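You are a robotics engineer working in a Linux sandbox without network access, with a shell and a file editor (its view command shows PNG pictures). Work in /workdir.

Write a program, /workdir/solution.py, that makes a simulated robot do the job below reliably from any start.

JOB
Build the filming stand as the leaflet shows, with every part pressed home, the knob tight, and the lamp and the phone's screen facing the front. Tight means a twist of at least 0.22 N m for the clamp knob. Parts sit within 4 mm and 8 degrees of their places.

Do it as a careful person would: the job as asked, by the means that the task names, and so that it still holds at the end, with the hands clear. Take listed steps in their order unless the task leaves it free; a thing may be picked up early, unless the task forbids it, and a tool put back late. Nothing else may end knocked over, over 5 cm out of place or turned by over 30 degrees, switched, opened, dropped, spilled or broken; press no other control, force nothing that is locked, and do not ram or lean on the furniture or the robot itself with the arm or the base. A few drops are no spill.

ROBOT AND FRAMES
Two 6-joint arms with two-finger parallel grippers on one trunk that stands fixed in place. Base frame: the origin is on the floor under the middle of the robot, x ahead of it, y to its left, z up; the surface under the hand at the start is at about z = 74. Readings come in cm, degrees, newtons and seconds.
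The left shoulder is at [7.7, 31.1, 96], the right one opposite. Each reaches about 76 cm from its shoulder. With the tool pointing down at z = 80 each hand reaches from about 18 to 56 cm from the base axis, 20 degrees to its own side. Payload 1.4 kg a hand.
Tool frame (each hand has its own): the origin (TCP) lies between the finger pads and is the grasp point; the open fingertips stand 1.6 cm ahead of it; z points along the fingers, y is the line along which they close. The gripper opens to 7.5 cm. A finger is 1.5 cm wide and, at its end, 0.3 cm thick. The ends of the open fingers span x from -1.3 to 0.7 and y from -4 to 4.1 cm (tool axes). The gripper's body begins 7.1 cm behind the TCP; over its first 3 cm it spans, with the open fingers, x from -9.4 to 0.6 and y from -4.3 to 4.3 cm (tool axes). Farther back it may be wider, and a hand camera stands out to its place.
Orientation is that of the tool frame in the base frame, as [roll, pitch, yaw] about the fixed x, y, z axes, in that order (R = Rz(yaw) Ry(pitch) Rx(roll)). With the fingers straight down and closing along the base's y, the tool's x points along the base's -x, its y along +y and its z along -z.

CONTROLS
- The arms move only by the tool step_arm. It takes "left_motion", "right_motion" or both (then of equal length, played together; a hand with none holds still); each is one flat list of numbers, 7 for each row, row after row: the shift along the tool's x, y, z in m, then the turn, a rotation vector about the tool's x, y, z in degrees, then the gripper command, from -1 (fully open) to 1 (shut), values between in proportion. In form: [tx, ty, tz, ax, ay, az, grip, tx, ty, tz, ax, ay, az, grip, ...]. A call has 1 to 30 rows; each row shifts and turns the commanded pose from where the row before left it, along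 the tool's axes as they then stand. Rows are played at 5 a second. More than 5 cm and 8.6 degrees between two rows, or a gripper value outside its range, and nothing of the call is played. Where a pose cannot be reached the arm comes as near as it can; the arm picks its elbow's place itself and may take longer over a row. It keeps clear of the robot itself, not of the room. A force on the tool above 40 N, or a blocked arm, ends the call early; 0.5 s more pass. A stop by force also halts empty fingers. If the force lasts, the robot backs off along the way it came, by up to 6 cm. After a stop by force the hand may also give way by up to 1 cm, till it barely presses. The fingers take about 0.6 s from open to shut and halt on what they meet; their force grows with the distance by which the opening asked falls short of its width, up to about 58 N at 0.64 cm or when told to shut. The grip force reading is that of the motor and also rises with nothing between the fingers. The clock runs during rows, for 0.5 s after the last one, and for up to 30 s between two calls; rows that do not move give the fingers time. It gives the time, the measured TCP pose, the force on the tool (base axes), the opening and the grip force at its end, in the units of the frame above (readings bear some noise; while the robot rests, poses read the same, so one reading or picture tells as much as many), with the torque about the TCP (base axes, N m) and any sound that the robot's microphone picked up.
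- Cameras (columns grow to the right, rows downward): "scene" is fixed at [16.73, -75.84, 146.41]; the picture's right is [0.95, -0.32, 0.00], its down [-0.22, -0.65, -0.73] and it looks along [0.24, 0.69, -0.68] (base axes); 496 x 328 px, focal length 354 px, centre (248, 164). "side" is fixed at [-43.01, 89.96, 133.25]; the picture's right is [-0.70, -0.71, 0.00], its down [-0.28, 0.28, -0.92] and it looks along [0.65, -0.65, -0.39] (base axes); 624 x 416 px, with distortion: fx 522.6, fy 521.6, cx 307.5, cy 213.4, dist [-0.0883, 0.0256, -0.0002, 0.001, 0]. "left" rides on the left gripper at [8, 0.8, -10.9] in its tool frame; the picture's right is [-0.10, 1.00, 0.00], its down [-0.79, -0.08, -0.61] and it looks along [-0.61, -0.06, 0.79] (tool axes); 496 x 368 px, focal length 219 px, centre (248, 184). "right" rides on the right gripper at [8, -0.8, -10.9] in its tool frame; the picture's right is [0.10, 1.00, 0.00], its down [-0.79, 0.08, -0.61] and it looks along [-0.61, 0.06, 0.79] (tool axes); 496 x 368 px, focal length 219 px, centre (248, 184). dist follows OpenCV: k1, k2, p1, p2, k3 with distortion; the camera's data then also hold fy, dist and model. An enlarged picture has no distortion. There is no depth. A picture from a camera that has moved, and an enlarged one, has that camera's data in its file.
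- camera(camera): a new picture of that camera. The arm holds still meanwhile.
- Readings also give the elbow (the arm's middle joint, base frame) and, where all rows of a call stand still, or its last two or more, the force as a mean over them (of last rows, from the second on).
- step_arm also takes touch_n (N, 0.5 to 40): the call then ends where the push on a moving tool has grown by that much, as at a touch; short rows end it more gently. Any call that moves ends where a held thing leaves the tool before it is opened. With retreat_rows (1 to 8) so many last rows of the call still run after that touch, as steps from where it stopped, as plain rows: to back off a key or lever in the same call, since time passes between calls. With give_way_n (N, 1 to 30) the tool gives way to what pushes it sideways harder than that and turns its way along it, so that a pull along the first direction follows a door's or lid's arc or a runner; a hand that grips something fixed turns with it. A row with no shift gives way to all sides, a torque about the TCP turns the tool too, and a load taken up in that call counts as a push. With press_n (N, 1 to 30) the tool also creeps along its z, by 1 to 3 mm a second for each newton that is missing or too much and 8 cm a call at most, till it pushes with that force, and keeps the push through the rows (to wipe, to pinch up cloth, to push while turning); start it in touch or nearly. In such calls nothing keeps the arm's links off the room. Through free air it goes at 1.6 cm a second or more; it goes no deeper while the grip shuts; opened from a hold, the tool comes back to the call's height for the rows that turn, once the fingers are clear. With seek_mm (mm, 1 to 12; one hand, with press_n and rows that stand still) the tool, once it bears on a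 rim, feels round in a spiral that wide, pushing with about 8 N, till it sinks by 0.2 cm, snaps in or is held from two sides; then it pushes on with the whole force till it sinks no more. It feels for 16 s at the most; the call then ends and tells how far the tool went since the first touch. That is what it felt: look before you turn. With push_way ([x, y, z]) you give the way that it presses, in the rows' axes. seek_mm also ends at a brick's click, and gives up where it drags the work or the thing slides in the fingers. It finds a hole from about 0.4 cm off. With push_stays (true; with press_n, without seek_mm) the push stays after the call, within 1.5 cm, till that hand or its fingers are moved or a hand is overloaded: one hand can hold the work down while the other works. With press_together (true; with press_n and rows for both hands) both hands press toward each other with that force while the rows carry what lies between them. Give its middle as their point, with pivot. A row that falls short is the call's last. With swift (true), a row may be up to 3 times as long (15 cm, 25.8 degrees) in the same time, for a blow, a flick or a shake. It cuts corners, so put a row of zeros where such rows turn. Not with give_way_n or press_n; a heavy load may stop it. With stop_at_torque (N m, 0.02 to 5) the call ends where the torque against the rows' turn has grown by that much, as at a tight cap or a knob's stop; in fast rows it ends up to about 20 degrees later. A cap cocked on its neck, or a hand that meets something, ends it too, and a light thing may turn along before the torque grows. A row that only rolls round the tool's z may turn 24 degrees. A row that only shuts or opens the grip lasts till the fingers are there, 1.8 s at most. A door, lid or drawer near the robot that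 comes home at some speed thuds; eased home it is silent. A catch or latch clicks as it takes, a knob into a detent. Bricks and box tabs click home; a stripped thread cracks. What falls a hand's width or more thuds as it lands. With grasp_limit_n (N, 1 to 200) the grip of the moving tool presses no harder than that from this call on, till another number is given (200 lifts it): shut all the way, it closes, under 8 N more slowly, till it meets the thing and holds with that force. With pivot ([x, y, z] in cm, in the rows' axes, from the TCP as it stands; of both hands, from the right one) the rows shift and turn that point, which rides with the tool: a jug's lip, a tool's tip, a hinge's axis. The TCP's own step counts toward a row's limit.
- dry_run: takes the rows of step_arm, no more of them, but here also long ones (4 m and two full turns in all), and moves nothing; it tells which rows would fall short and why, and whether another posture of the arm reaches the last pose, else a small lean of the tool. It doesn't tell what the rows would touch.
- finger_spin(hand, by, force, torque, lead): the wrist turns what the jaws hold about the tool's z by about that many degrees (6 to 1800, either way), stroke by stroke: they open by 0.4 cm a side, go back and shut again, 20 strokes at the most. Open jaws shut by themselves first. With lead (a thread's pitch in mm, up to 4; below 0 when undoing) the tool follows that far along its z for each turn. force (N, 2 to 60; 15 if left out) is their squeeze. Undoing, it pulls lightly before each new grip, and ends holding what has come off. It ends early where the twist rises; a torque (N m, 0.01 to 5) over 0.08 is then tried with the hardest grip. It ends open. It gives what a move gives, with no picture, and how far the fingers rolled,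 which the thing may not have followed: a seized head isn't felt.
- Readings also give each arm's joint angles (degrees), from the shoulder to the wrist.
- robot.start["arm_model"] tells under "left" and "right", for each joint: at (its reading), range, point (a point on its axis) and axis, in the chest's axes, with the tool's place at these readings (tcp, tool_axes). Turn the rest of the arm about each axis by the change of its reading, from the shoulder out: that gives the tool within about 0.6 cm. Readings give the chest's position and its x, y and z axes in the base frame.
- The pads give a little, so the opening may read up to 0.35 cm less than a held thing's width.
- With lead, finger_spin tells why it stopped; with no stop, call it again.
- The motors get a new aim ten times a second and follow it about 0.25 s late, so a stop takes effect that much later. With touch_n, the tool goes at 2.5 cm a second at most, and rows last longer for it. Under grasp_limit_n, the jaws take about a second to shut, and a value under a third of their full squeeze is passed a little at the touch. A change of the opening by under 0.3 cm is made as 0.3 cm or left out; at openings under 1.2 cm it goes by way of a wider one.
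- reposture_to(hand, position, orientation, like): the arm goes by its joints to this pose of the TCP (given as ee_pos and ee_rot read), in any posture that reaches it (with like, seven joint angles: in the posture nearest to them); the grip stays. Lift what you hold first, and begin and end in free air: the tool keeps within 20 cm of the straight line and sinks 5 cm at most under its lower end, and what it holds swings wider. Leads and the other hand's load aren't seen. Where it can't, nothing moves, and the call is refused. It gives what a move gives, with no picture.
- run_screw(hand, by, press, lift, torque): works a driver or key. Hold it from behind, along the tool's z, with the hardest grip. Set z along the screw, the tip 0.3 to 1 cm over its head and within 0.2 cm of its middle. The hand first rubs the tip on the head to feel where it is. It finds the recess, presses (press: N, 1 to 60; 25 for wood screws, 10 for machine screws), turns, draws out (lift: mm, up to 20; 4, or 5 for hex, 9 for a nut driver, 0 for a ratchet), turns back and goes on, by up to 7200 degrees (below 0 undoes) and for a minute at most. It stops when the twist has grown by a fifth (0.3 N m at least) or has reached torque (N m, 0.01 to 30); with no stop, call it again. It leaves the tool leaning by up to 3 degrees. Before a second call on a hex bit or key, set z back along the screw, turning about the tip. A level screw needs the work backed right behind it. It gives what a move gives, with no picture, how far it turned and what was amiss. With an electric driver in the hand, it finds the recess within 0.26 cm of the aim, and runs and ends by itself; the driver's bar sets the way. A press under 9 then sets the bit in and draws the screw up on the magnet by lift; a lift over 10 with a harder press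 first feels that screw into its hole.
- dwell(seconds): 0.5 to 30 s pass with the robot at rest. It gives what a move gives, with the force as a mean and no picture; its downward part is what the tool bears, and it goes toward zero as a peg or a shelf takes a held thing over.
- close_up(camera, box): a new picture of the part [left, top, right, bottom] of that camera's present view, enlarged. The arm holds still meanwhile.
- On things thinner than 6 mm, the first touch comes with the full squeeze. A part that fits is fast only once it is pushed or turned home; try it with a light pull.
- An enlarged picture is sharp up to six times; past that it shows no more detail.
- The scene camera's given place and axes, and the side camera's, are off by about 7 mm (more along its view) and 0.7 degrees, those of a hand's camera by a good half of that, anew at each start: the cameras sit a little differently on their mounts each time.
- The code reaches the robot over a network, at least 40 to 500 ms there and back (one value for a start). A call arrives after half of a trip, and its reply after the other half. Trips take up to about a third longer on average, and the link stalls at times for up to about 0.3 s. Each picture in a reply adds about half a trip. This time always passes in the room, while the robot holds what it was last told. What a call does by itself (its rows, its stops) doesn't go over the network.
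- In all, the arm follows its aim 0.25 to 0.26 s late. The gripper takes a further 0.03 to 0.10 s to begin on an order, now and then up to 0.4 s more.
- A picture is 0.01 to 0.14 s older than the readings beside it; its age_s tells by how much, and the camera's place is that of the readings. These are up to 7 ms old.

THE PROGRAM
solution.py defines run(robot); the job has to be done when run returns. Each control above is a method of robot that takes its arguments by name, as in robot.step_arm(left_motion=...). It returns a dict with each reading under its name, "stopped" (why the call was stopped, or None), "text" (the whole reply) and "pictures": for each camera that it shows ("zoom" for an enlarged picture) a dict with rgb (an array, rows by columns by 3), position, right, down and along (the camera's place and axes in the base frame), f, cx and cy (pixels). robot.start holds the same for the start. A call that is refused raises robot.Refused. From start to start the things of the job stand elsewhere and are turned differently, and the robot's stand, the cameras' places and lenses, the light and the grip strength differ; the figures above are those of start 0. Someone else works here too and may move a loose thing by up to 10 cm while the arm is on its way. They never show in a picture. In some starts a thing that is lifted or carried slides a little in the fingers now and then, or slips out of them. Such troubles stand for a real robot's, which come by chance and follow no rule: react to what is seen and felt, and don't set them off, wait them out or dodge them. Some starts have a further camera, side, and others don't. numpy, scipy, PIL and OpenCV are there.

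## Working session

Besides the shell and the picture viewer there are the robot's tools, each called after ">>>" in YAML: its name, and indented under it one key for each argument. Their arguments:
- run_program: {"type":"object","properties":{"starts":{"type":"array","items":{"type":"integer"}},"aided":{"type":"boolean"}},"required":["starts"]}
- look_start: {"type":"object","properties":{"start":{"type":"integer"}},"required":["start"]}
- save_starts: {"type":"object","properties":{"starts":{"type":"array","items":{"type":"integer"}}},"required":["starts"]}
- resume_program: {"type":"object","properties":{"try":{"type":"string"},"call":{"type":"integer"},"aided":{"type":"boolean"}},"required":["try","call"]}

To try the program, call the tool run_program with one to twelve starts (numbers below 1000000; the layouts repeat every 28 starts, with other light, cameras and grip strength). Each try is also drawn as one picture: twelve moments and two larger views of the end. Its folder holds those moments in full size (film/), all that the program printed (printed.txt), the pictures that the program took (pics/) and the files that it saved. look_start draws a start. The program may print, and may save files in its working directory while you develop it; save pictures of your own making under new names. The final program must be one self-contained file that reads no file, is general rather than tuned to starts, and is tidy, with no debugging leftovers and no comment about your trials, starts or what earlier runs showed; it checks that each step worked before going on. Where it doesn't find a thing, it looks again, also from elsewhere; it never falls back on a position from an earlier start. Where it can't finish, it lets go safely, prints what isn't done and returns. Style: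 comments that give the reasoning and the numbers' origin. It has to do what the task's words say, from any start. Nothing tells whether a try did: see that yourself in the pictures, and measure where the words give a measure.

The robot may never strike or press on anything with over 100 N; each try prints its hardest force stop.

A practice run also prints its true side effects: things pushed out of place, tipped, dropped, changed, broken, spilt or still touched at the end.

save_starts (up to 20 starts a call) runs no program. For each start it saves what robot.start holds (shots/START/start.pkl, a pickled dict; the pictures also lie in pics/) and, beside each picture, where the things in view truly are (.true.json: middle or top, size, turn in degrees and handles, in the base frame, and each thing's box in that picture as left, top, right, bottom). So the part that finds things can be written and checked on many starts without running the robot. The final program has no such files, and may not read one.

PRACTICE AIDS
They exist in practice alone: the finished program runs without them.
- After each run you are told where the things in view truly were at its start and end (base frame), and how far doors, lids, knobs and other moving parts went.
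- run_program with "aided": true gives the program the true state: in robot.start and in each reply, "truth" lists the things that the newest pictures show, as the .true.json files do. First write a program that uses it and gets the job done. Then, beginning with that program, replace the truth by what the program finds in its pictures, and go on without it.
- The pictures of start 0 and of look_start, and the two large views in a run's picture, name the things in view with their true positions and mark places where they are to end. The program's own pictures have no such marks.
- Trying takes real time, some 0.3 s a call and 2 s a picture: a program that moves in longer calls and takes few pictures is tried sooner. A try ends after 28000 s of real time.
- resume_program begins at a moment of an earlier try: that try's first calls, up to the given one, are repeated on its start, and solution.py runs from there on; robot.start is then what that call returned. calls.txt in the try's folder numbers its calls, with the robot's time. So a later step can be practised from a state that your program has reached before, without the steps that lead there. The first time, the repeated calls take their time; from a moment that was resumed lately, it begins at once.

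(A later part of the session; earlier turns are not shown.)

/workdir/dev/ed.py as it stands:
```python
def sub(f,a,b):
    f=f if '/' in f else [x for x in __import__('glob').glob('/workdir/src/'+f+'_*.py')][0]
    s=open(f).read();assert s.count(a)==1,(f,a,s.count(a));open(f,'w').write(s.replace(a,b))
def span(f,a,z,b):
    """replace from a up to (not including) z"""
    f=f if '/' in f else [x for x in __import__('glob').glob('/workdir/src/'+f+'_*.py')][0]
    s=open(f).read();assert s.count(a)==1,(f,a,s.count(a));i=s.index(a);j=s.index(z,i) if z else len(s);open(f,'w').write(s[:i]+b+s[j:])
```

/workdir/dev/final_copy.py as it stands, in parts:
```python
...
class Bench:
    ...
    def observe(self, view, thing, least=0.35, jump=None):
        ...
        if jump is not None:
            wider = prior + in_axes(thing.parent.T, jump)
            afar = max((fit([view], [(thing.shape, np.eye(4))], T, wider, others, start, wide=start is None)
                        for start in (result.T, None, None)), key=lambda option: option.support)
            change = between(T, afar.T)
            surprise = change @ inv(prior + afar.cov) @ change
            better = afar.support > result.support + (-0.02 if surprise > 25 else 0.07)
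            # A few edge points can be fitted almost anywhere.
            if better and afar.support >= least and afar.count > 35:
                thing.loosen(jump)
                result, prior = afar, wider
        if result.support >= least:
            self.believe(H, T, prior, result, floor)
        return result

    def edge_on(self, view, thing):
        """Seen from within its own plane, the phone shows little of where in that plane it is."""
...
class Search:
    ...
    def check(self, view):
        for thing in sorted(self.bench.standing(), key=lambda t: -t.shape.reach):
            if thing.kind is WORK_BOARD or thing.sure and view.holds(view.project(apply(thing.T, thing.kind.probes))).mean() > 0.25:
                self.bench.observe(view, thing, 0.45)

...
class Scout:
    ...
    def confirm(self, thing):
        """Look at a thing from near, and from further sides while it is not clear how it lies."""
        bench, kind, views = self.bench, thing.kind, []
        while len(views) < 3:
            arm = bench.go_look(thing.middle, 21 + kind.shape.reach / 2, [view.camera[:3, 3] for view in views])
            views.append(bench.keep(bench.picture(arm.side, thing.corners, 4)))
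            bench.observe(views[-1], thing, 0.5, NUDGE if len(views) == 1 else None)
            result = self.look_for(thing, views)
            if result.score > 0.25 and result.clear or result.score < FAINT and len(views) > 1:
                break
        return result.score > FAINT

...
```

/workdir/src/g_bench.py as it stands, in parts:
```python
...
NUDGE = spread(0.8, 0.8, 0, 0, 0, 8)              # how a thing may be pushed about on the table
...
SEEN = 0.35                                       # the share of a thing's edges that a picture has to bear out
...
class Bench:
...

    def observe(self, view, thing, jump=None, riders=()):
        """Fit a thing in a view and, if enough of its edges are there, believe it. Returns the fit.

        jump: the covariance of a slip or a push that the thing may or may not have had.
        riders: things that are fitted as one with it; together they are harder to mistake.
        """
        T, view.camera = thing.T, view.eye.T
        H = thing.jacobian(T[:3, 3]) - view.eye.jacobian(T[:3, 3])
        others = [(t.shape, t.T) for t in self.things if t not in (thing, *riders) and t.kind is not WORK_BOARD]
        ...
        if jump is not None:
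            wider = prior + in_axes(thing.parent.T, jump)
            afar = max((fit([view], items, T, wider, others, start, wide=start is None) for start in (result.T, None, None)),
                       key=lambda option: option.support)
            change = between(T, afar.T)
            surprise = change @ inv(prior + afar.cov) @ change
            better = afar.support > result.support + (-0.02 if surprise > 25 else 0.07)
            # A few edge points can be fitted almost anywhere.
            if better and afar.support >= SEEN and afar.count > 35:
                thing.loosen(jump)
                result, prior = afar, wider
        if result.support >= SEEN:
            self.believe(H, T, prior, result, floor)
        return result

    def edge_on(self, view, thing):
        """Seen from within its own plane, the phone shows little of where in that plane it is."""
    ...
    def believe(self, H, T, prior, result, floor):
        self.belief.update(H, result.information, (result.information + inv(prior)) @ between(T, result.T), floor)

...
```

```bash
cd /workdir; cat > /tmp/e1.py <<'EOF'
from ed import *
sub('g','def observe(self, view, thing, jump=None, riders=()):','def observe(self, view, thing, jump=None, riders=(), least=SEEN):')
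sub('g','if better and afar.support >= SEEN and afar.count > 35:','if better and afar.support >= least and afar.count > 35:')
sub('g','        if result.support >= SEEN:\n            self.believe(H, T, prior, result, floor)\n        return result\n\n    def edge_on','        if result.support >= least:\n            self.believe(H, T, prior, result, floor)\n        return result\n\n    def edge_on')
sub('i','self.bench.observe(view, thing, 0.45)','self.bench.observe(view, thing, least=0.45)')
sub('j','bench.observe(views[-1], thing, 0.5, NUDGE if len(views) == 1 else None)','bench.observe(views[-1], thing, NUDGE if len(views) == 1 else None, least=0.5)')
EOF
./py /tmp/e1.py; cat dev/aid.py; cat src/h_plan.py
```

```text
"""logging hooks"""
from harness import *
import k_job,builtins
from k_job import Job,Scout,wrist_lever
sl=lambda T:round(math.degrees(math.acos(np.clip(-T[2,2],-1,1))))
def wrap(cls,name,before=None,after=None):
    f=getattr(cls,name)
    def g(self,*a,**k):
        if before: before(self,*a,**k)
        r=f(self,*a,**k)
        if after: after(self,r,*a,**k)
        return r
    setattr(cls,name,g)
def hooks(robot):
    now=lambda j=0:f"[{robot.n} t={robot.last['t']:.0f} cpu={time.process_time():.0f}]"
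    wrap(Job,'grasp',lambda j,th,p:log(now(j),'GRASP',th.name,p.arm.side,f'cost {p.cost:.1f} slant {sl(th.T@p.grasp)}','skew'*p.skewed,'at',th.middle.round(1),'grip',p.grasp[:3,3]),
         lambda j,r,th,p:log('  width',p.arm.width,'want',p.width,'off',between(th.T@p.grasp,p.arm.T)*DEG))
    wrap(Job,'take',None,lambda j,r,th,p:log('  in hand',between(inv(p.grasp),th.local)*DEG))
    st=lambda tag:(lambda j,r,p:log(' ',now(j),tag,'off',between(p.T,p.arm.load.T)*DEG,'h %.2f'%p.offset[2]))
    wrap(k_job.Planner,'direct',None,lambda p,r,arm,g:log('  direct %.1f'%r.cost))
    wrap(Job,'sink',None,st('sink'))
    def hov(j,r,p,*a,**k): j._h=p.offset
    wrap(Job,'hover',None,hov)
    def tapped(j,r,p,aside,*a):
        d=between(p.T,p.arm.load.T)*DEG;log(f'  tap[{j.robot.n}] aim',np.array(aside),'hover',j._h[:2],'land',p.offset[:2],'h %.2f'%(p.offset[2]-p.goal.depth),'rot',d[3:].round(1))
    wrap(Job,'tap',None,tapped)
    wrap(Job,'enter',lambda j,p:log(now(j),'FIT',p.arm.side,f'cost {p.cost:.1f} slant {sl(p.tool_at(0))} short {p.short:.1f}'))
    wrap(Job,'look_at_seat',None,lambda j,r,arm,th,g:log(' ',now(j),'left high %.2f'%r,truth_of(j.robot,th) or ''))
    wrap(Job,'drag',None,lambda j,r,base,p,path:log(' ',now(j),'dragged off',between(path[-1],base.T)*DEG))
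    wrap(Job,'set_down',lambda j,p:log(now(j),'PUT',p.T[:3,3]))
    wrap(Job,'push',None,lambda j,r,arm,**k:log(' ',now(j),'push snap',j.robot.open_catches<=0,'lever %.1f'%wrist_lever(arm.T)))
    wrap(Job,'fit_part',lambda j,k,g,a:(save(j,j.robot,k.name),log(now(j),'STEP',k.name,'afresh'*a)),None)
    wrap(Job,'move_base',lambda j:(save(j,j.robot,'base'),log(now(j),'STEP base')),None)
    wrap(Job,'look_over',lambda j:(save(j,j.robot,'over'),log(now(j),'STEP over')),lambda j,r:log(now(j),'WRONG',r,{t.name[:5]:round(t.local[2,3]-g.local[2,3],2) for t,g in j.done.values()}))
    wrap(Search,'adopt',None,lambda s,r,k,res,*a:log('  adopt',k.name,f'{res.score:.2f}','clear'*int(res.clear),r.middle.round(1),'tilt %d'%sl(r.T@turn(X,180)),len(s.clues),'views'))
    wrap(Search,'collect',None,lambda s,r,*a:log(' ',now(),'collected; missing',[k.name for k in r]))
    wrap(Scout,'look_for',None,lambda s,r,th,*a:r.score>.12 or log('  notfound',th.name,f'{r.score:.2f}'))
    wrap(Scout,'take_stock',lambda s,a,b:save((s,a,b),robot,'stock'))
    wrap(Scout,'seek',lambda s,th:log(now(),'SEEK',th.name))
    def pr(*a):
        builtins.print(*a);log(now(),'SAYS',*a)
        if sys.exc_info()[0] and sys.exc_info()[0] is not Trouble: log(traceback.format_exc())
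    k_job.print=sys.modules['j_scout'].print=pr
def stop(*a): raise SystemExit
def main(robot,survey_only=False):
    try:
        r=resumed(robot)
        if r:
            hooks(r[0]);j=r[1];k_job.Job=lambda robot:(setattr(k_job,'Job',Job),j)[1]
            j.scout.survey=lambda:None
            if j.built: j.move_base=lambda:None
            k_job.run(r[0])
        else:
            robot=Proxy(robot)
            if survey_only: Scout.take_stock=stop
            hooks(robot);patch();k_job.run(robot)
    except SystemExit: pass
    except Exception: log(traceback.format_exc())
from g_bench import *

# --------------------------------------------------------------------------------------
# Choosing how to take a thing up, and how to get it from there into a grasp that suits its
# goal: directly, by passing it to the other hand, or by putting it down somewhere handier.
# Costs are plain numbers: about 1 for an easy move, infinite if blocked or out of reach.
# --------------------------------------------------------------------------------------
BACK, STAND_OFF = 3.5, 9.0  # a hand comes in and leaves along its fingers from this far: at the table, at the other hand
REGRASP, PASS, PUT = 2.5, 1.5, 5.0


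class Holds:
    """Tool poses in a thing's frame, each with the width that it grips and a cost."""

    def __init__(self, poses, widths, costs):
        self.poses, self.widths, self.costs = np.array(poses), np.array(widths), np.array(costs, float)

    def __getitem__(self, index):
        return Holds(self.poses[index], self.widths[index], self.costs[index])

    def __len__(self):
        return len(self.poses)

    def costing(self, costs):
        return Holds(self.poses, self.widths, costs)

    def varied(self, count, kind):
        """Indices of the cheapest few that are unlike each other."""
        order, chosen = np.argsort(self.costs)[:np.isfinite(self.costs).sum()], []
        marks = apply(self.poses, np.array([(0, 0, 0), (0, 0, -4), (3, 0, 0)]))
        while len(order) and len(chosen) < count:
            chosen.append(order[0])
            twins = apply(kind.symmetries, marks[order[0]])
            order = order[np.linalg.norm(marks[order, None] - twins, axis=-1).max(2).min(1) > 0.9]
        return np.array(chosen, int)


@functools.lru_cache(None)
def all_holds(kind):
    """The holds at which only the pads touch a thing."""
    found = []
    for (middle, axis, width, cost), way, angle in itertools.product(kind.grips, (1, -1), range(0, 360, 5)):
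        G = shift(*middle) @ swing(Y, way * axis) @ turn(Y, angle) @ shift(z=-PAD)
        points = apply(G @ np.array([shift(z=z) for z in (0.2, -1, -2.5)]), hand_points(width + 0.3))
        if (kind.body.distance(points) - HAND[:, 3]).min() > 0:
            found.append((G, width, cost))
    return Holds(*zip(*found))


def skewed_holds(kind, T, arm):
    """Pinches at a slant to a thing's faces, within an arm's reach. Pads hold up to some 45 degrees askew."""
    count, plain = 30000, all_holds(kind)
    skews = RANDOM.uniform((-32, 0, -46), (32, 0, 46), (count, 3))
    poses = np.tile(np.eye(4), (count, 1, 1))
    poses[:, :3, :3] = rotations(np.radians(skews))
    poses[:, :3, 3] = PAD * Z + RANDOM.normal(size=(count, 3)) * (0.4, 0, 0.4)
    which = RANDOM.integers(len(plain), size=count)
    poses = plain.poses[which] @ poses @ shift(z=-PAD)
    keep = finite(strain(arm, T @ poses, 2.5))[:4000]
    poses, skews = poses[keep], skews[keep]
    # What lies between the pads sets the width. It must be nearly as wide 0.35 cm in from the fingertips.
    x, y, z = np.moveaxis(apply(inv(poses), kind.skin), -1, 0)
    low, high, inner_low, inner_high = (sign * np.where((np.abs(x) < 0.6) & (z < tip), sign * y, -99).max(1)
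                                        for tip in (1.35, 1.0) for sign in (-1, 1))
    poses[:, :3, 3] += poses[:, :3, 1] * ((low + high) / 2)[:, None]
    keep = (inner_low < low + 0.22) & (inner_high > high - 0.22) & (high - low > 0.8) & (high - low < 6.6)
    holds = Holds(poses, high - low + 0.1, 4 + np.abs(skews) @ (0.12, 0, 0.06))[keep]
    return holds[(kind.body.distance(apply(holds.poses, hand_points(holds.widths + 0.5))) - HAND[:, 3]).min(1, initial=9) > 0]


class Goal:
    """A pose in a parent frame, reached from above.

    The thing enters its parent depth above the pose, after passing over a stud of some height.
    It may be let go up to short above the pose. finish: "press", "turn", or "slide" for
    what slides home by its own weight. "slot" is for a long thing that goes in corner first.
    """

    def __init__(self, parent, local, depth=0.0, finish=None, short=0.0, stud=0.0):
        self.parent, self.local, self.depth, self.finish = parent, local, depth, finish
        self.short, self.rise = short, depth + stud + 1.2

    @property
    def T(self):
        return self.parent.T @ self.local


class Pick:
    """An arm, its tool's pose in the thing's frame, the width there and the opening to come in with."""

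    def __init__(self, cost, arm, grasp, width, opening, ease=0.0, skewed=False):
        self.cost, self.arm, self.grasp, self.width, self.opening = cost, arm, grasp, width, opening
        self.ease, self.skewed = ease, skewed


class Drop:
    """Where an arm's load is to go: a goal, the thing's turn there, how far short it is let go, and its point that leads."""

    def __init__(self, cost, arm, goal, symmetry=np.eye(4), short=0.0, tip=np.zeros(3)):
        self.cost, self.arm, self.goal, self.symmetry, self.short, self.tip = cost, arm, goal, symmetry, short, tip

    @property
    def T(self):
        return self.goal.T @ self.symmetry

    @property
    def mouth(self):
        return apply(self.T, self.tip) + self.goal.depth * Z

    @property
    def offset(self):
        """From where the leading point is to end, to where it is."""
        return apply(self.arm.load.T, self.tip) - apply(self.T, self.tip)

    def tool_at(self, height):
        """The tool's pose at which its load is this far above its end."""
        return shift(z=height) @ self.T @ inv(self.arm.load.local)


def slant(tools):
    return np.degrees(np.arccos(np.clip(-tools[..., 2, 2], -1, 1)))


def wrist_lever(tools):
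    """How far to the side of the TCP the wrist stands."""
    return np.linalg.norm(tools[..., :2, 0] * TOOL[0] + tools[..., :2, 2] * TOOL[1], axis=-1)


def strain(arm, tools, rise=0.0, back=BACK, easy_slant=40):
    """The cost of working at each tool pose: more near the joints' limits, and more aslant."""
    room = leeway(arm.joints(tools, True))
    good = (room > 1) & (slant(tools) < 105)
    for T in (tools[good] @ shift(z=-back), shift(z=rise) @ tools[good]):
        room[good] = np.minimum(room[good], leeway(arm.joints(T, True)))
    return np.where(good & (room > 1), 5 / np.maximum(room, 1) + (slant(tools) / easy_slant) ** 2, np.inf)


def finite(costs):
    return np.flatnonzero(np.isfinite(costs))


class Planner:
    def __init__(self, bench):
        self.bench, self.arms = bench, list(bench.arms.values())

    # ---- the cost of one move, for many tool poses at once

    def crowding(self, stations, obstacles):
        """The cost of the hand's nearness to things over some stations (tool poses, openings)."""
        gap = np.full(len(stations[0][0]), 4.0)
        for tools, openings in stations:
            left = np.flatnonzero(gap > 0.05)
            gap[left] = np.minimum(gap[left], self.bench.hand_gaps(tools[left], openings[left], obstacles))
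        return np.where(gap > 0.05, 0.25 / (np.abs(gap) + 0.1), np.inf)

    def reach(self, arm, tools, rise, obstacles):
        costs = strain(arm, tools, rise)
        left = finite(costs)
        costs[left[self.bench.arm_gaps(arm, arm.frames(arm.joints(tools[left], True)), obstacles, False) < 1]] = np.inf
        return costs

    def picking(self, arm, tools, widths, obstacles):
        """The costs of taking a thing up, and the openings to come in with."""
        costs, openings = self.reach(arm, tools, 2.5, obstacles), widths.copy()
        left = finite(costs)
        tools, widths, spares = tools[left], widths[left], np.array([1.2, 0.7, 0.35])
        options = [0.4 / spare + self.crowding([(tools @ shift(z=-back), np.minimum(widths + 2 * spare, WIDEST))
                                                for back in (0, 1.5, BACK)], obstacles) for spare in spares]
        costs[left] += np.min(options, 0) + np.where(np.isfinite(self.crowding([(tools, widths)], obstacles)), 0, np.inf)
        openings[left] = np.minimum(widths + 2 * spares[np.argmin(options, 0)], WIDEST)
        return costs, openings

    def placing(self, arm, tools, widths, goal, obstacles):
        """The costs of bringing a thing down, and how far short of its place it must be let go."""
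        costs = self.reach(arm, tools, goal.rise, obstacles)
        left, extra, shorts = finite(costs), np.full(len(tools), np.inf), np.zeros(len(tools))
        for short in np.linspace(0, goal.short, 1 + math.ceil(goal.short)):
            ends = shift(z=short) @ tools[left]
            stations = [(ends @ shift(z=-back), widths[left] + 0.9) for back in (0, 1.5, BACK)]
            stations += [(shift(z=z) @ ends, widths[left]) for z in np.linspace(0, goal.rise - short, 2 + int(goal.rise / 2.5))]
            extra[left], shorts[left] = short + self.crowding(stations, obstacles), short
            left = left[np.isinf(extra[left])]
        return costs + extra, shorts

    def fitting(self, arm, kind, holds, goal, obstacles):
        """For each hold: the cost of fitting the part with it, the best of its turns, and how far short."""
        tools = (goal.T @ kind.symmetries[:, None] @ holds.poses).reshape(-1, 4, 4)
        costs = strain(arm, tools, goal.rise) + (slant(tools) / 40) ** 2
        # When there are many holds to judge, every fifth of a round thing's turns is enough.
        rank = costs.reshape(kind.turns, -1).argsort(0).argsort(0).ravel()
        left = finite(np.where(rank % (5 if kind.turns > 4 and len(holds) > 30 else 1) == 0, costs, np.inf))
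        costs, shorts = np.full((2, len(tools)), np.inf)
        costs[left], shorts[left] = self.placing(arm, tools[left], np.tile(holds.widths, kind.turns)[left], goal, obstacles)
        # With the elbow near its stretch, a slip of some degrees in the hand would put the goal out of reach.
        costs[left] += (np.maximum(60 - arm.joints(shift(z=goal.rise) @ tools[left], True)[:, 2], 0) / 15) ** 2
        costs += (slant(tools) / 40) ** 2 + REGRASP * ((wrist_lever(tools) > 7) & (goal.finish == "press"))
        costs, shorts = costs.reshape(kind.turns, -1), shorts.reshape(kind.turns, -1)
        # The hand's camera should have the mouth well within its picture, which is 40 degrees to either side.
        sight = np.degrees(np.arccos(unit(inv(holds.poses @ arm.mount)[:, :3, 3])[:, 2]))
        askew = np.abs(holds.poses[:, :3, 1] @ np.array([axis for _, axis, _, _ in kind.grips]).T).max(1) < 0.985
        best, rows = costs.argmin(0), np.arange(len(holds))
        return costs[best, rows] + 3 * np.clip((sight - 25) / 10, 0, 1) + 12 * askew, kind.symmetries[best], shorts[best, rows]

    # ---- from hand to hand

    def clashing(self, gives, takes):
        """For each pair of holds: the cost of the two hands' nearness as one comes in and the other leaves."""
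        gap = np.full((len(gives), len(takes)), 4.0)
        gap[gives.poses[:, :3, 2] @ takes.poses[:, :3, 2].T > 0.6] = 0
        for still, moving, table in ((gives, takes, gap), (takes, gives, gap.T)):
            for row, T, width in zip(table, still.poses, still.widths):
                for back in (0, 2, 5):
                    left = np.flatnonzero(row > 0.35)
                    points = apply(inv(T) @ moving.poses[left] @ shift(z=-back), hand_points(np.minimum(moving.widths[left] + 1.6, WIDEST)))
                    row[left] = np.minimum(row[left], self.bench.gaps(points, HAND[:, 3], [(hand_outline(round(width, 1), True), np.eye(4))], False))
< truncated lines 274-310 >
...r hand's pick there."""
        bench, taker, kind, obstacles = self.bench, giver.twin, giver.load.kind, self.bench.obstacles()
        gives, takes = Holds([inv(giver.load.local)], [giver.width + 0.2], [0]), self.takes(taker, kind, goal, obstacles)
        if not len(takes):
            return None, None
        poses, costs = self.passing(giver, kind, gives, takes, 5000)
        j, costs = costs[:, 0].argmin(1), costs[:, 0].min(1)
        order = np.argsort(costs)[:min(300, np.isfinite(costs).sum())]
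        poses, j, costs = poses[order], j[order], costs[order]
        gap, balls = bench.thing_gaps(kind, poses, obstacles), []
        for arm, tools in ((giver, poses @ gives.poses), (taker, poses @ takes.poses[j])):
            for back in (STAND_OFF, 0):
                frames = arm.frames(arm.joints(tools @ shift(z=-back), True))
                gap = np.min([gap, bench.arm_gaps(arm, frames, obstacles, False), bench.hand_gaps(frames[:, 6], WIDEST, obstacles)], 0)
            balls.append(arm_balls(frames))
        # Leaving out the fingers, the arms have to stay as far apart as the robot itself would keep them.
        bodies = np.arange(len(BALL_RADII)) != FINGER_BALL
        apart_by = (np.linalg.norm(balls[0][:, :, None] - balls[1][:, None], axis=-1) - BALL_RADII[:, None] - BALL_RADII)[:, bodies][:, :, bodies]
        costs += np.where((gap > 2) & (apart_by.min((1, 2), initial=9) > -1), 2 / np.maximum(gap, 2), np.inf)
        if np.isinf(costs.min(initial=np.inf)):
            return None, None
        k = costs.argmin()
        return poses[k], Pick(costs[k], taker, takes.poses[j[k]], takes.widths[j[k]], min(takes.widths[j[k]] + 1.6, WIDEST))

    # ---- whole moves

    def pick(self, thing, goal=None, obstacles=None):
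        """The best way to take a thing up, with an eye to its goal; None if there is no way."""
        kind, options = thing.kind, []
        obstacles = obstacles or self.bench.obstacles(thing)
        for skewed, arm in itertools.product((False, True), self.arms):
            if skewed and any(option.ease < 7 and not option.skewed for option in options):
                break
            holds = skewed_holds(kind, thing.T, arm) if skewed else all_holds(kind)
            eases, openings = self.picking(arm, thing.T @ holds.poses, holds.widths, obstacles)
            left = finite(eases)
            left = left[np.argsort((eases + holds.costs)[left])[:150 if skewed else None]]
            costs = (eases + holds.costs)[left]
            if goal and len(left):
                values = self.values(arm, kind, holds[left].costing(costs), goal, obstacles)
                costs = np.minimum(values, costs + PUT + 8) if kind.steady else values
            options += [Pick(cost, arm, holds.poses[i], holds.widths[i], openings[i], eases[i], skewed)
                        for cost, i in zip(costs, left) if cost < np.inf]
        return min(options, key=lambda option: option.cost, default=None)

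    def direct(self, arm, goal):
        """Fitting the load as it is held now."""
        held = Holds([inv(arm.load.local)], [arm.width + 0.2], [0])
        (cost,), (symmetry,), (short,) = self.fitting(arm, arm.load.kind, held, goal, self.bench.obstacles())
        return Drop(cost, arm, goal, symmetry, short)

    def spots(self, kind, rests, obstacles):
        """Poses on the board or just off its ends in which a thing can be put down, and costs: more where it is cramped."""
        board, count = self.bench.board.T, 5000
        poses = np.tile(board, (count, 1, 1))
        poses[:, :3, :3] = rotations(np.outer(RANDOM.uniform(0, 2 * math.pi, count), Z))
        poses[:, :3, 3] = apply(board, RANDOM.uniform((-54, -17.5, 0), (54, 17.5, 0), (count, 3)))
        poses = poses @ np.array(rests)[RANDOM.integers(len(rests), size=count)]
        x, y, _ = np.abs(apply(inv(board) @ poses, kind.body.corners)).T
        poses[:, 2, 3] += (BOARD - TABLE) * (x.max(0) < 42)
        poses = poses[((x.max(0) < 42) | (x.min(0) > 42.5)) & (x.max(0) < 55) & (y.max(0) < 17.5)]
        standing = [(shape, T) for shape, T in obstacles if shape is not WORK_BOARD.body] + self.bench.reserved
        probes = kind.probes[:60]
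        gaps = self.bench.gaps(apply(poses, probes), np.zeros(len(probes)), standing, False)
        return poses[gaps > 1.2], 3 / gaps[gaps > 1.2] - 0.75

    def putting(self, arm, goal=None):
        """Where to put the load down so that it can be taken up again, if there is a goal toward that."""
        bench, kind, obstacles = self.bench, arm.load.kind, self.bench.obstacles()
        grasp, spot = inv(arm.load.local), Goal(bench.room, np.eye(4), short=0.6)
        if not kind.steady:
            return None
        poses, costs = self.spots(kind, kind.steady, obstacles)

        def turns(poses):
            """Of the thing's symmetries, that which has the hand most upright."""
            return kind.symmetries[(poses[:, 2, :3] @ (kind.symmetries @ grasp)[:, :3, 2].T).argmin(1)]

        costs += strain(arm, poses @ turns(poses) @ grasp, spot.rise) + np.linalg.norm(poses[:, :3, 3] - arm.T[:3, 3], axis=1) / 60
        order = np.argsort(costs)[:min(900, np.isfinite(costs).sum())]
        poses, costs, later = poses[order], costs[order], []
        for taker in self.arms:
            for rest in kind.steady:
                holds = all_holds(kind)
                tools = shift(60, 0, TABLE) @ rest @ holds.poses
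                holds = holds.costing(holds.costs + self.crowding([(tools, np.minimum(holds.widths + 1.1, WIDEST))], []))
                holds = holds[finite(np.where(slant(tools) < 35, holds.costs, np.inf))]
                holds = holds.costing(self.values(taker, kind, holds, goal, obstacles) if goal and len(holds) else holds.costs)
                holds = holds[holds.varied(8, kind)]
                later += [(taker, S @ G, width, cost + np.where(poses[:, 2, :3] @ rest[2, :3] > 0.99, strain(taker, poses @ S @ G, 2.5), np.inf), cost)
                          for G, width, cost in zip(holds.poses, holds.widths, holds.costs) for S in kind.symmetries[::1 + kind.turns // 6]]
        if not later or not len(poses):
            return None
        hopes = np.array([hope for _, _, _, hope, _ in later])
        order = np.argsort(costs + hopes.min(0))[:250]
        poses, costs, hopes = poses[order], costs[order], hopes[:, order]
        placing, shorts = self.placing(arm, poses @ turns(poses) @ grasp, np.full(len(poses), arm.width + 0.2), spot, obstacles)
        costs += placing + 4 * shorts
        onward, ranks = np.full(len(poses), np.inf), hopes.argsort(0).argsort(0)
        for (taker, G, width, hope, cost), hope, rank in zip(later, hopes, ranks):
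            left = finite(np.where(rank < 4, costs + hope, np.inf))
            picks = self.picking(taker, poses[left] @ G, np.full(len(left), width), obstacles + bench.reserved)[0]
            onward[left] = np.minimum(onward[left], picks + cost)
        best = (costs + onward).argmin()
        if np.isfinite(costs[best] + onward[best]):
            return Drop(onward[best] + PUT, arm, Goal(bench.room, poses[best]), turns(poses)[best], shorts[best])

    def lowering(self, arm):
        """For a load that cannot be put down steadily: the pose on the table from which it has least far to tip."""
        kind, obstacles, spot = arm.load.kind, self.bench.obstacles(), Goal(self.bench.room, np.eye(4), short=0.6)
        poses, costs = self.spots(kind, [kind.resting(down) for down in RANDOM.normal(size=(300, 3))], obstacles)
        placing, shorts = self.placing(arm, poses @ inv(arm.load.local), np.full(len(poses), arm.width + 0.2), spot, obstacles)
        costs += placing + 3 * apply(poses, kind.shape.middle[None])[:, 0, 2]
        if np.isfinite(costs).any():
            return Drop(costs.min(), arm, Goal(self.bench.room, poses[costs.argmin()]), short=shorts[costs.argmin()])

    def pressing(self, thing):
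        """The grasp on a seated part that bends the soft wrist least under a push."""
        holds, options = all_holds(thing.kind), []
        for arm in self.arms:
            costs, openings = self.picking(arm, thing.T @ holds.poses, holds.widths, self.bench.obstacles(thing))
            costs += wrist_lever(thing.T @ holds.poses) / 1.5 + np.linalg.norm(apply(holds.poses, PAD * Z[None])[:, 0, :2], axis=1)
            options += [Pick(costs[i], arm, holds.poses[i], holds.widths[i], openings[i]) for i in finite(costs)]
        if not options:
            raise Trouble(f"no way to press the {thing.name} home")
        return min(options, key=lambda option: option.cost)

    def stroke(self, knob):
        """The arm that can turn the knob furthest in one go, and its tool's poses round the knob, clockwise."""
        options = []
        for arm, lean in itertools.product(self.arms, (0, 10, -10, 20, -20)):
            circle = np.array([turn(Z, -angle) for angle in range(0, 720, 6)]) @ shift(z=1.3) @ turn(Y, 180 + lean) @ shift(z=-PAD)
            ends = np.flatnonzero(np.r_[True, strain(arm, knob.T @ circle, 1.0) > 1.5, True])
            k = np.diff(ends).argmax()
            options.append((np.diff(ends)[k] - abs(lean), arm, circle[ends[k]:ends[k + 1] - 1]))
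        _, arm, poses = max(options, key=lambda option: option[0])
        if len(poses) < 6:
            raise Trouble("no hand can turn the knob")
        return arm, poses

    # ---- the base

    def base_path(self, base):
        """A way to slide the base to a good site, past the blocks and past as many parts as may be.

        There it faces the robot, within 40 cm of the left arm's foot, which can then turn the knob with
        an upright hand. Returns the base's poses, or None if it is well enough where it is, and the
        parts that have to be moved out of its way.
        """
        bench, count = self.bench, 3000
        start = np.r_[apply(base.T, (*SOCKET, 0))[:2], heading(base.T[:, 0])]
        sites = RANDOM.uniform((33, 7, -96), (47, 24, -84), (count, 3))
        sites[0] = start[0], start[1], (start[2] + 270) % 360 - 270
        far = np.linalg.norm(sites[:, :2] - foot("left")[:2], axis=1)
        cost = ((sites[:, 0] - 38) / 5) ** 2 + ((sites[:, 1] - 13) / 4) ** 2 + ((sites[:, 2] + 90) / 5) ** 2 + 3 * np.maximum(far - 39, 0)
        sites[:, 2] += 360 * np.round((start[2] - sites[:, 2] + RANDOM.uniform(-25, 25, count)) / 360)
        vias = start + (sites - start) * RANDOM.random((count, 3)) + RANDOM.normal(size=(count, 3)) * (4, 4, 0)
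        vias[0], cost[0] = start, cost[0] - 1.5
        cost += (np.linalg.norm((vias - start)[:, :2], axis=1) + np.linalg.norm((sites - vias)[:, :2], axis=1)) / 15
        states = np.concatenate([np.linspace(start + 0 * vias, vias, 13), np.linspace(vias, sites, 13)[1:]]).swapaxes(0, 1)
        paths = np.tile(np.eye(4), (count * 25, 1, 1))
        paths[:, :3, :3] = rotations(np.outer(np.radians(states[..., 2]), Z))
        paths[:, :3, 3] = np.c_[states[..., :2].reshape(-1, 2), np.full(len(paths), BOARD)]
        paths = paths.reshape(count, 25, 4, 4) @ shift(*-np.array(SOCKET))
        # It may hang over the board's edge by 2 cm at the site and 4 cm on its way.
        overhang = (np.abs(apply(inv(bench.board.T) @ paths, BASE.body.corners[:8:2])[..., :2]) - (42, 17.5)).max((2, 3))
        cost += 20 * np.maximum(overhang[:, -1] - 2, 0) + 20 * np.maximum(overhang.max(1) - max(4, overhang[0, 0]), 0)
        best = np.argsort(cost)[:400]
        paths, cost, swept = paths[best], cost[best], {}
        for thing in bench.things:
            if thing.kind not in (BASE, WORK_BOARD):
                gaps = (np.abs(apply(inv(paths) @ thing.T, thing.kind.probes[:70])[..., :2]) - (10, 7)).max(-1).min(-1)
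                lack = np.maximum(np.clip(gaps[:, 0] - 0.2, 0.1, 1.2) - gaps.min(1), np.where(best == 0, 0.8, 2) - gaps[:, -1])
                if thing.kind.steady and thing.kind.grips:
                    swept[thing] = lack > 0
                    cost += 1.2 * swept[thing]
                else:
                    cost += 20 * np.maximum(lack, 0)
        k = cost.argmin()
        return paths[k] if best[k] else None, [thing for thing in swept if swept[thing][k]]

    def dragging(self, base, path):
        """The grasp that takes the base furthest along a path at the least strain, and that part of the path."""
        holds, obstacles, options = all_holds(BASE), self.bench.obstacles(base), []
        # The pads creep up the socket meanwhile, so they take a new hold after 18 cm or 90 degrees.
        path = path[np.cumsum([max(np.divide(apart(A, B), (18, 90))) for A, B in zip([path[0], *path], path)]) < 1]
        for arm in self.arms:
            costs, openings = self.picking(arm, base.T @ holds.poses, holds.widths, obstacles)
            left = finite(costs)
            for i, strains in zip(left, strain(arm, path[:, None] @ holds.poses[left], 1.0).T):
                far = int(np.argmax(np.r_[strains, np.inf] > 4))
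                cost = costs[i] + np.max(strains[:far], initial=0) + 3 * (far < len(path)) + 8 * (1 - far / len(path))
                options.append((Pick(cost, arm, holds.poses[i], holds.widths[i], openings[i]), far))
        for pick, far in sorted(options, key=lambda option: option[0].cost):
            if far > 1 and self.bench.hand_gaps(path[:far] @ pick.grasp, pick.width + 1.2, obstacles).min() > 0.5:
                return pick, path[:far]
        raise Trouble("no grasp to slide the base with")


def leaflet(base, placed):
    """The leaflet's steps in their order: each part's kind and its goal. placed: the parts already on."""
    yield REMOTE, Goal(base, shift(*FRAME, 1.2), 0.6, "slide", 0.5)
    yield COLUMN, Goal(base, shift(*SOCKET, 1.2), 2.2, "press")
    column = placed[COLUMN]
    for k, (kind, direction) in enumerate(((SHORT_ARM, 180), (LONG_ARM, 0), (MEDIUM_ARM, -90))):
        # The column has a collar up to 2.6 cm, a shaft up to 13.8 and a stud of 1.8; sleeves are 1.8 cm high, hubs 2.
        z, squared = 2.6 + 3.8 * k, nearest(column, base.T)
        yield SLEEVE, Goal(column, squared @ shift(z=z), 13.8 - z, "slide", max(0, 9 - z), 1.8)
        yield kind, Goal(column, squared @ shift(z=z + 1.8) @ turn(Z, direction), 12.0 - z, "slide", max(0, 7 - z), 1.8)
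    yield KNOB, Goal(column, shift(z=14.0), 1.6, "turn")
    for kind, arm, length in ((CRADLE, MEDIUM_ARM, 8.0), (LAMP, LONG_ARM, 11.5), (MICROPHONE, SHORT_ARM, 7.5)):
        facing = 90 * round(heading((inv(placed[arm].T) @ base.T)[:, 0]) / 90)
        yield kind, Goal(placed[arm], shift(length, 0, 0.6) @ turn(Z, facing), 1.4, "press")
    yield PHONE, Goal(placed[CRADLE], nearest(placed[CRADLE], base.T) @ shift(z=1.75), 1.65, "slot")
    yield WINDSCREEN, Goal(placed[MICROPHONE], shift(z=3.28), 2.82, "press")


def nearest(thing, T):
    """The symmetry of a thing that turns it most like a pose."""
    return min(thing.kind.symmetries, key=lambda S: apart(thing.T @ S, T)[1])
```

>>> resume_program:
  try: "047_start84"
  call: 921
  aided: true

```text
start 84: the program ran to its end; ended at 1740 s after 95 calls; force stops 0; side effects: none; picture: runs/050_start84/film.png
truly, at the start (base frame, cm): stand base middle [41.2, 4.0, 76.3], turned -88.0 degrees; spacer sleeve middle [30.7, 17.4, 75.5], turned 132.0 degrees; short stand arm middle [42.8, 33.6, 75.6], turned 75.0 degrees; spacer sleeve middle [57.9, 17.8, 75.5], turned -154.0 degrees; long stand arm middle [45.7, 17.7, 75.6], turned -178.0 degrees; spacer sleeve middle [31.3, 44.3, 75.5], turned -21.0 degrees; medium stand arm middle [55.6, 11.2, 75.6], turned -93.0 degrees; phone middle [47.9, -11.8, 78.6], turned -178.0 degrees; shutter remote middle [30.1, -5.9, 75.4], turned 109.0 degrees; square column middle [58.4, -4.4, 75.9], turned -95.0 degrees; clamp knob middle [30.8, -14.8, 75.6], turned 2.0 degrees; microphone middle [52.9, 4.8, 75.7], turned -126.0 degrees; foam windscreen middle [35.0, -34.1, 76.1], turned -1.0 degrees; video lamp middle [49.8, -44.1, 75.1], turned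 -35.0 degrees; phone cradle middle [48.1, -15.5, 77.1], turned 2.0 degrees; phone block middle [48.0, -13.8, 75.7], turned -88.0 degrees
truly, at the end (base frame, cm): stand base middle [35.3, 13.1, 76.3], turned -88.0 degrees; spacer sleeve middle [37.8, 13.2, 79.3], turned 92.0 degrees; short stand arm middle [37.6, 16.7, 81.2], turned -88.0 degrees; spacer sleeve middle [37.8, 13.2, 83.1], turned -178.0 degrees; long stand arm middle [37.9, 7.7, 85.0], turned -88.0 degrees; spacer sleeve middle [37.8, 13.2, 86.9], turned -88.0 degrees; medium stand arm middle [34.0, 13.2, 88.8], turned -89.0 degrees; phone middle [45.9, -43.4, 74.4], turned 178.0 degrees; shutter remote middle [32.0, 6.3, 76.7], turned 92.0 degrees; square column middle [37.8, 13.2, 83.6], turned 2.0 degrees; clamp knob middle [37.7, 13.2, 90.8], turned 69.0 degrees; microphone middle [37.5, 20.7, 83.9], turned -88.0 degrees; foam windscreen middle [35.0, -34.2, 76.1], turned -75.0 degrees; video lamp middle [38.2, 1.7, 88.0], turned -88.0 degrees; phone cradle middle [29.8, 13.0, 90.1], turned 92.0 degrees
Trying again: the left arm was stopped on its way.
Trying again: the left arm was stopped on its way.
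Trying again: the left arm was stopped on its way.
Trying again: the left arm was stopped on its way.
Trying again: the left arm was stopped on its way.
Trying again: the left arm was stopped on its way.
Giving up: six tries have failed. Not done: phone, windscreen
```

```bash
cd /workdir; ls runs/050_start84 | head -30; ./l2 84 | tail -60; tail -40 runs/050_start84/calls.txt | cut -c1-220
```

```text
calls.txt
cp921.pkl
cp953.pkl
cp964.pkl
cp974.pkl
cp985.pkl
cp995.pkl
film
film.png
log.txt
o208.jpg
o209.jpg
o210.jpg
o211.jpg
o212.jpg
o213.jpg
o214.jpg
o215.jpg
o216.jpg
o217.jpg
o218.jpg
o219.jpg
o220.jpg
o221.jpg
o222.jpg
o223.jpg
o224.jpg
o225.jpg
o226.jpg
o227.jpg
runs/050_start84
[921 t=1545 cpu=2] STEP phone 
 notfound phone .07
 adopt phone .15 clear [47.6 -11.4 79.1] tilt 1 2 views
 adopt phone .18 clear [47.6 -11.5 79.] tilt 1 3 views
[935 t=1596 cpu=4] GRASP phone right cost 2.4 slant 25 at [47.6 -11.5 79.] grip [.3 . 6.03]
 width .82 want .9 off [-.05 .01 -.07 . -.49 -.02]
 in hand [.01 .12 -.08 -1.66 .86 -.35]
 direct 1.2
[947 t=1617 cpu=4] FIT right cost .0 slant 34 short .0
 [952 t=1625.6] step_arm {} stopped: None {'left hand out of reach, approached as far as the arm can': "row 14 (row 14: the arm would meet the robot's body; short by 1.8 cm and 5.0 degrees)"}
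[952 t=1626 cpu=6] SAYS Trying again: the left arm was stopped on its way.
[953 t=1627 cpu=6] STEP phone 
 direct 1.3
[957 t=1634 cpu=6] FIT right cost .0 slant 33 short .0
 [963 t=1644.5] step_arm {} stopped: None {'left hand out of reach, approached as far as the arm can': "row 14 (row 14: the arm would meet the robot's body; short by 1.5 cm and 4.0 degrees)"}
[963 t=1644 cpu=7] SAYS Trying again: the left arm was stopped on its way.
[964 t=1646 cpu=7] STEP phone afresh
 direct 1.3
[968 t=1653 cpu=7] FIT right cost .0 slant 33 short .0
 [973 t=1661.6] step_arm {} stopped: None {'left hand out of reach, approached as far as the arm can': "row 14 (row 14: the arm would meet the robot's body; short by 1.6 cm and 4.0 degrees)"}
[973 t=1662 cpu=9] SAYS Trying again: the left arm was stopped on its way.
[974 t=1663 cpu=9] STEP phone 
 direct 1.4
[978 t=1670 cpu=9] FIT right cost .0 slant 32 short .0
 [984 t=1680.8] step_arm {} stopped: None {'left hand out of reach, approached as far as the arm can': "row 14 (row 14: the arm would meet the robot's body; short by 1.9 cm and 5.0 degrees)"}
[984 t=1681 cpu=10] SAYS Trying again: the left arm was stopped on its way.
[985 t=1682 cpu=10] STEP phone afresh
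 direct 1.4
[989 t=1689 cpu=10] FIT right cost .0 slant 32 short .0
 [994 t=1698.0] step_arm {} stopped: None {'left hand out of reach, approached as far as the arm can': "row 14 (row 14: the arm would meet the robot's body; short by 1.6 cm and 4.0 degrees)"}
[994 t=1698 cpu=12] SAYS Trying again: the left arm was stopped on its way.
[995 t=1699 cpu=12] STEP phone 
 direct 1.4
[999 t=1706 cpu=12] FIT right cost .0 slant 32 short .0
 [1004 t=1715.5] step_arm {} stopped: None {'left hand out of reach, approached as far as the arm can': "row 14 (row 14: the arm would meet the robot's body; short by 1.6 cm and 4.0 degrees)"}
[1004 t=1716 cpu=13] SAYS Trying again: the left arm was stopped on its way.
[1004 t=1716 cpu=13] SAYS Giving up: six tries have failed. Not done: phone, windscreen
[1005 t=1717 cpu=13] PUT [44.67 -46.63 75.22]
977 1670.5 s step_arm
978 1670.6 s close_up
979 1670.7 s close_up
980 1674.5 s step_arm
981 1675.8 s step_arm
982 1676.8 s step_arm
983 1676.9 s close_up
984 1680.8 s step_arm
985 1681.9 s dwell
986 1682.8 s reposture_to
987 1686.6 s step_arm
988 1688.8 s step_arm
989 1688.9 s close_up
990 1689.1 s close_up
991 1692.9 s step_arm
992 1693.9 s step_arm
993 1694.0 s close_up
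994 1698.0 s step_arm
995 1699.1 s dwell
996 1700.0 s reposture_to
997 1704.0 s step_arm
998 1706.0 s step_arm
999 1706.0 s close_up
1000 1706.2 s close_up
1001 1710.5 s step_arm
1002 1711.5 s step_arm
1003 1711.6 s close_up
1004 1715.5 s step_arm
1005 1716.6 s dwell
1006 1717.5 s reposture_to
1007 1721.5 s step_arm
1008 1728.2 s step_arm
1009 1729.0 s step_arm
1010 1729.1 s close_up
1011 1730.2 s step_arm
1012 1731.6 s step_arm
1013 1732.9 s step_arm
1014 1734.5 s step_arm
1015 1734.6 s close_up
1016 1740.1 s step_arm
```

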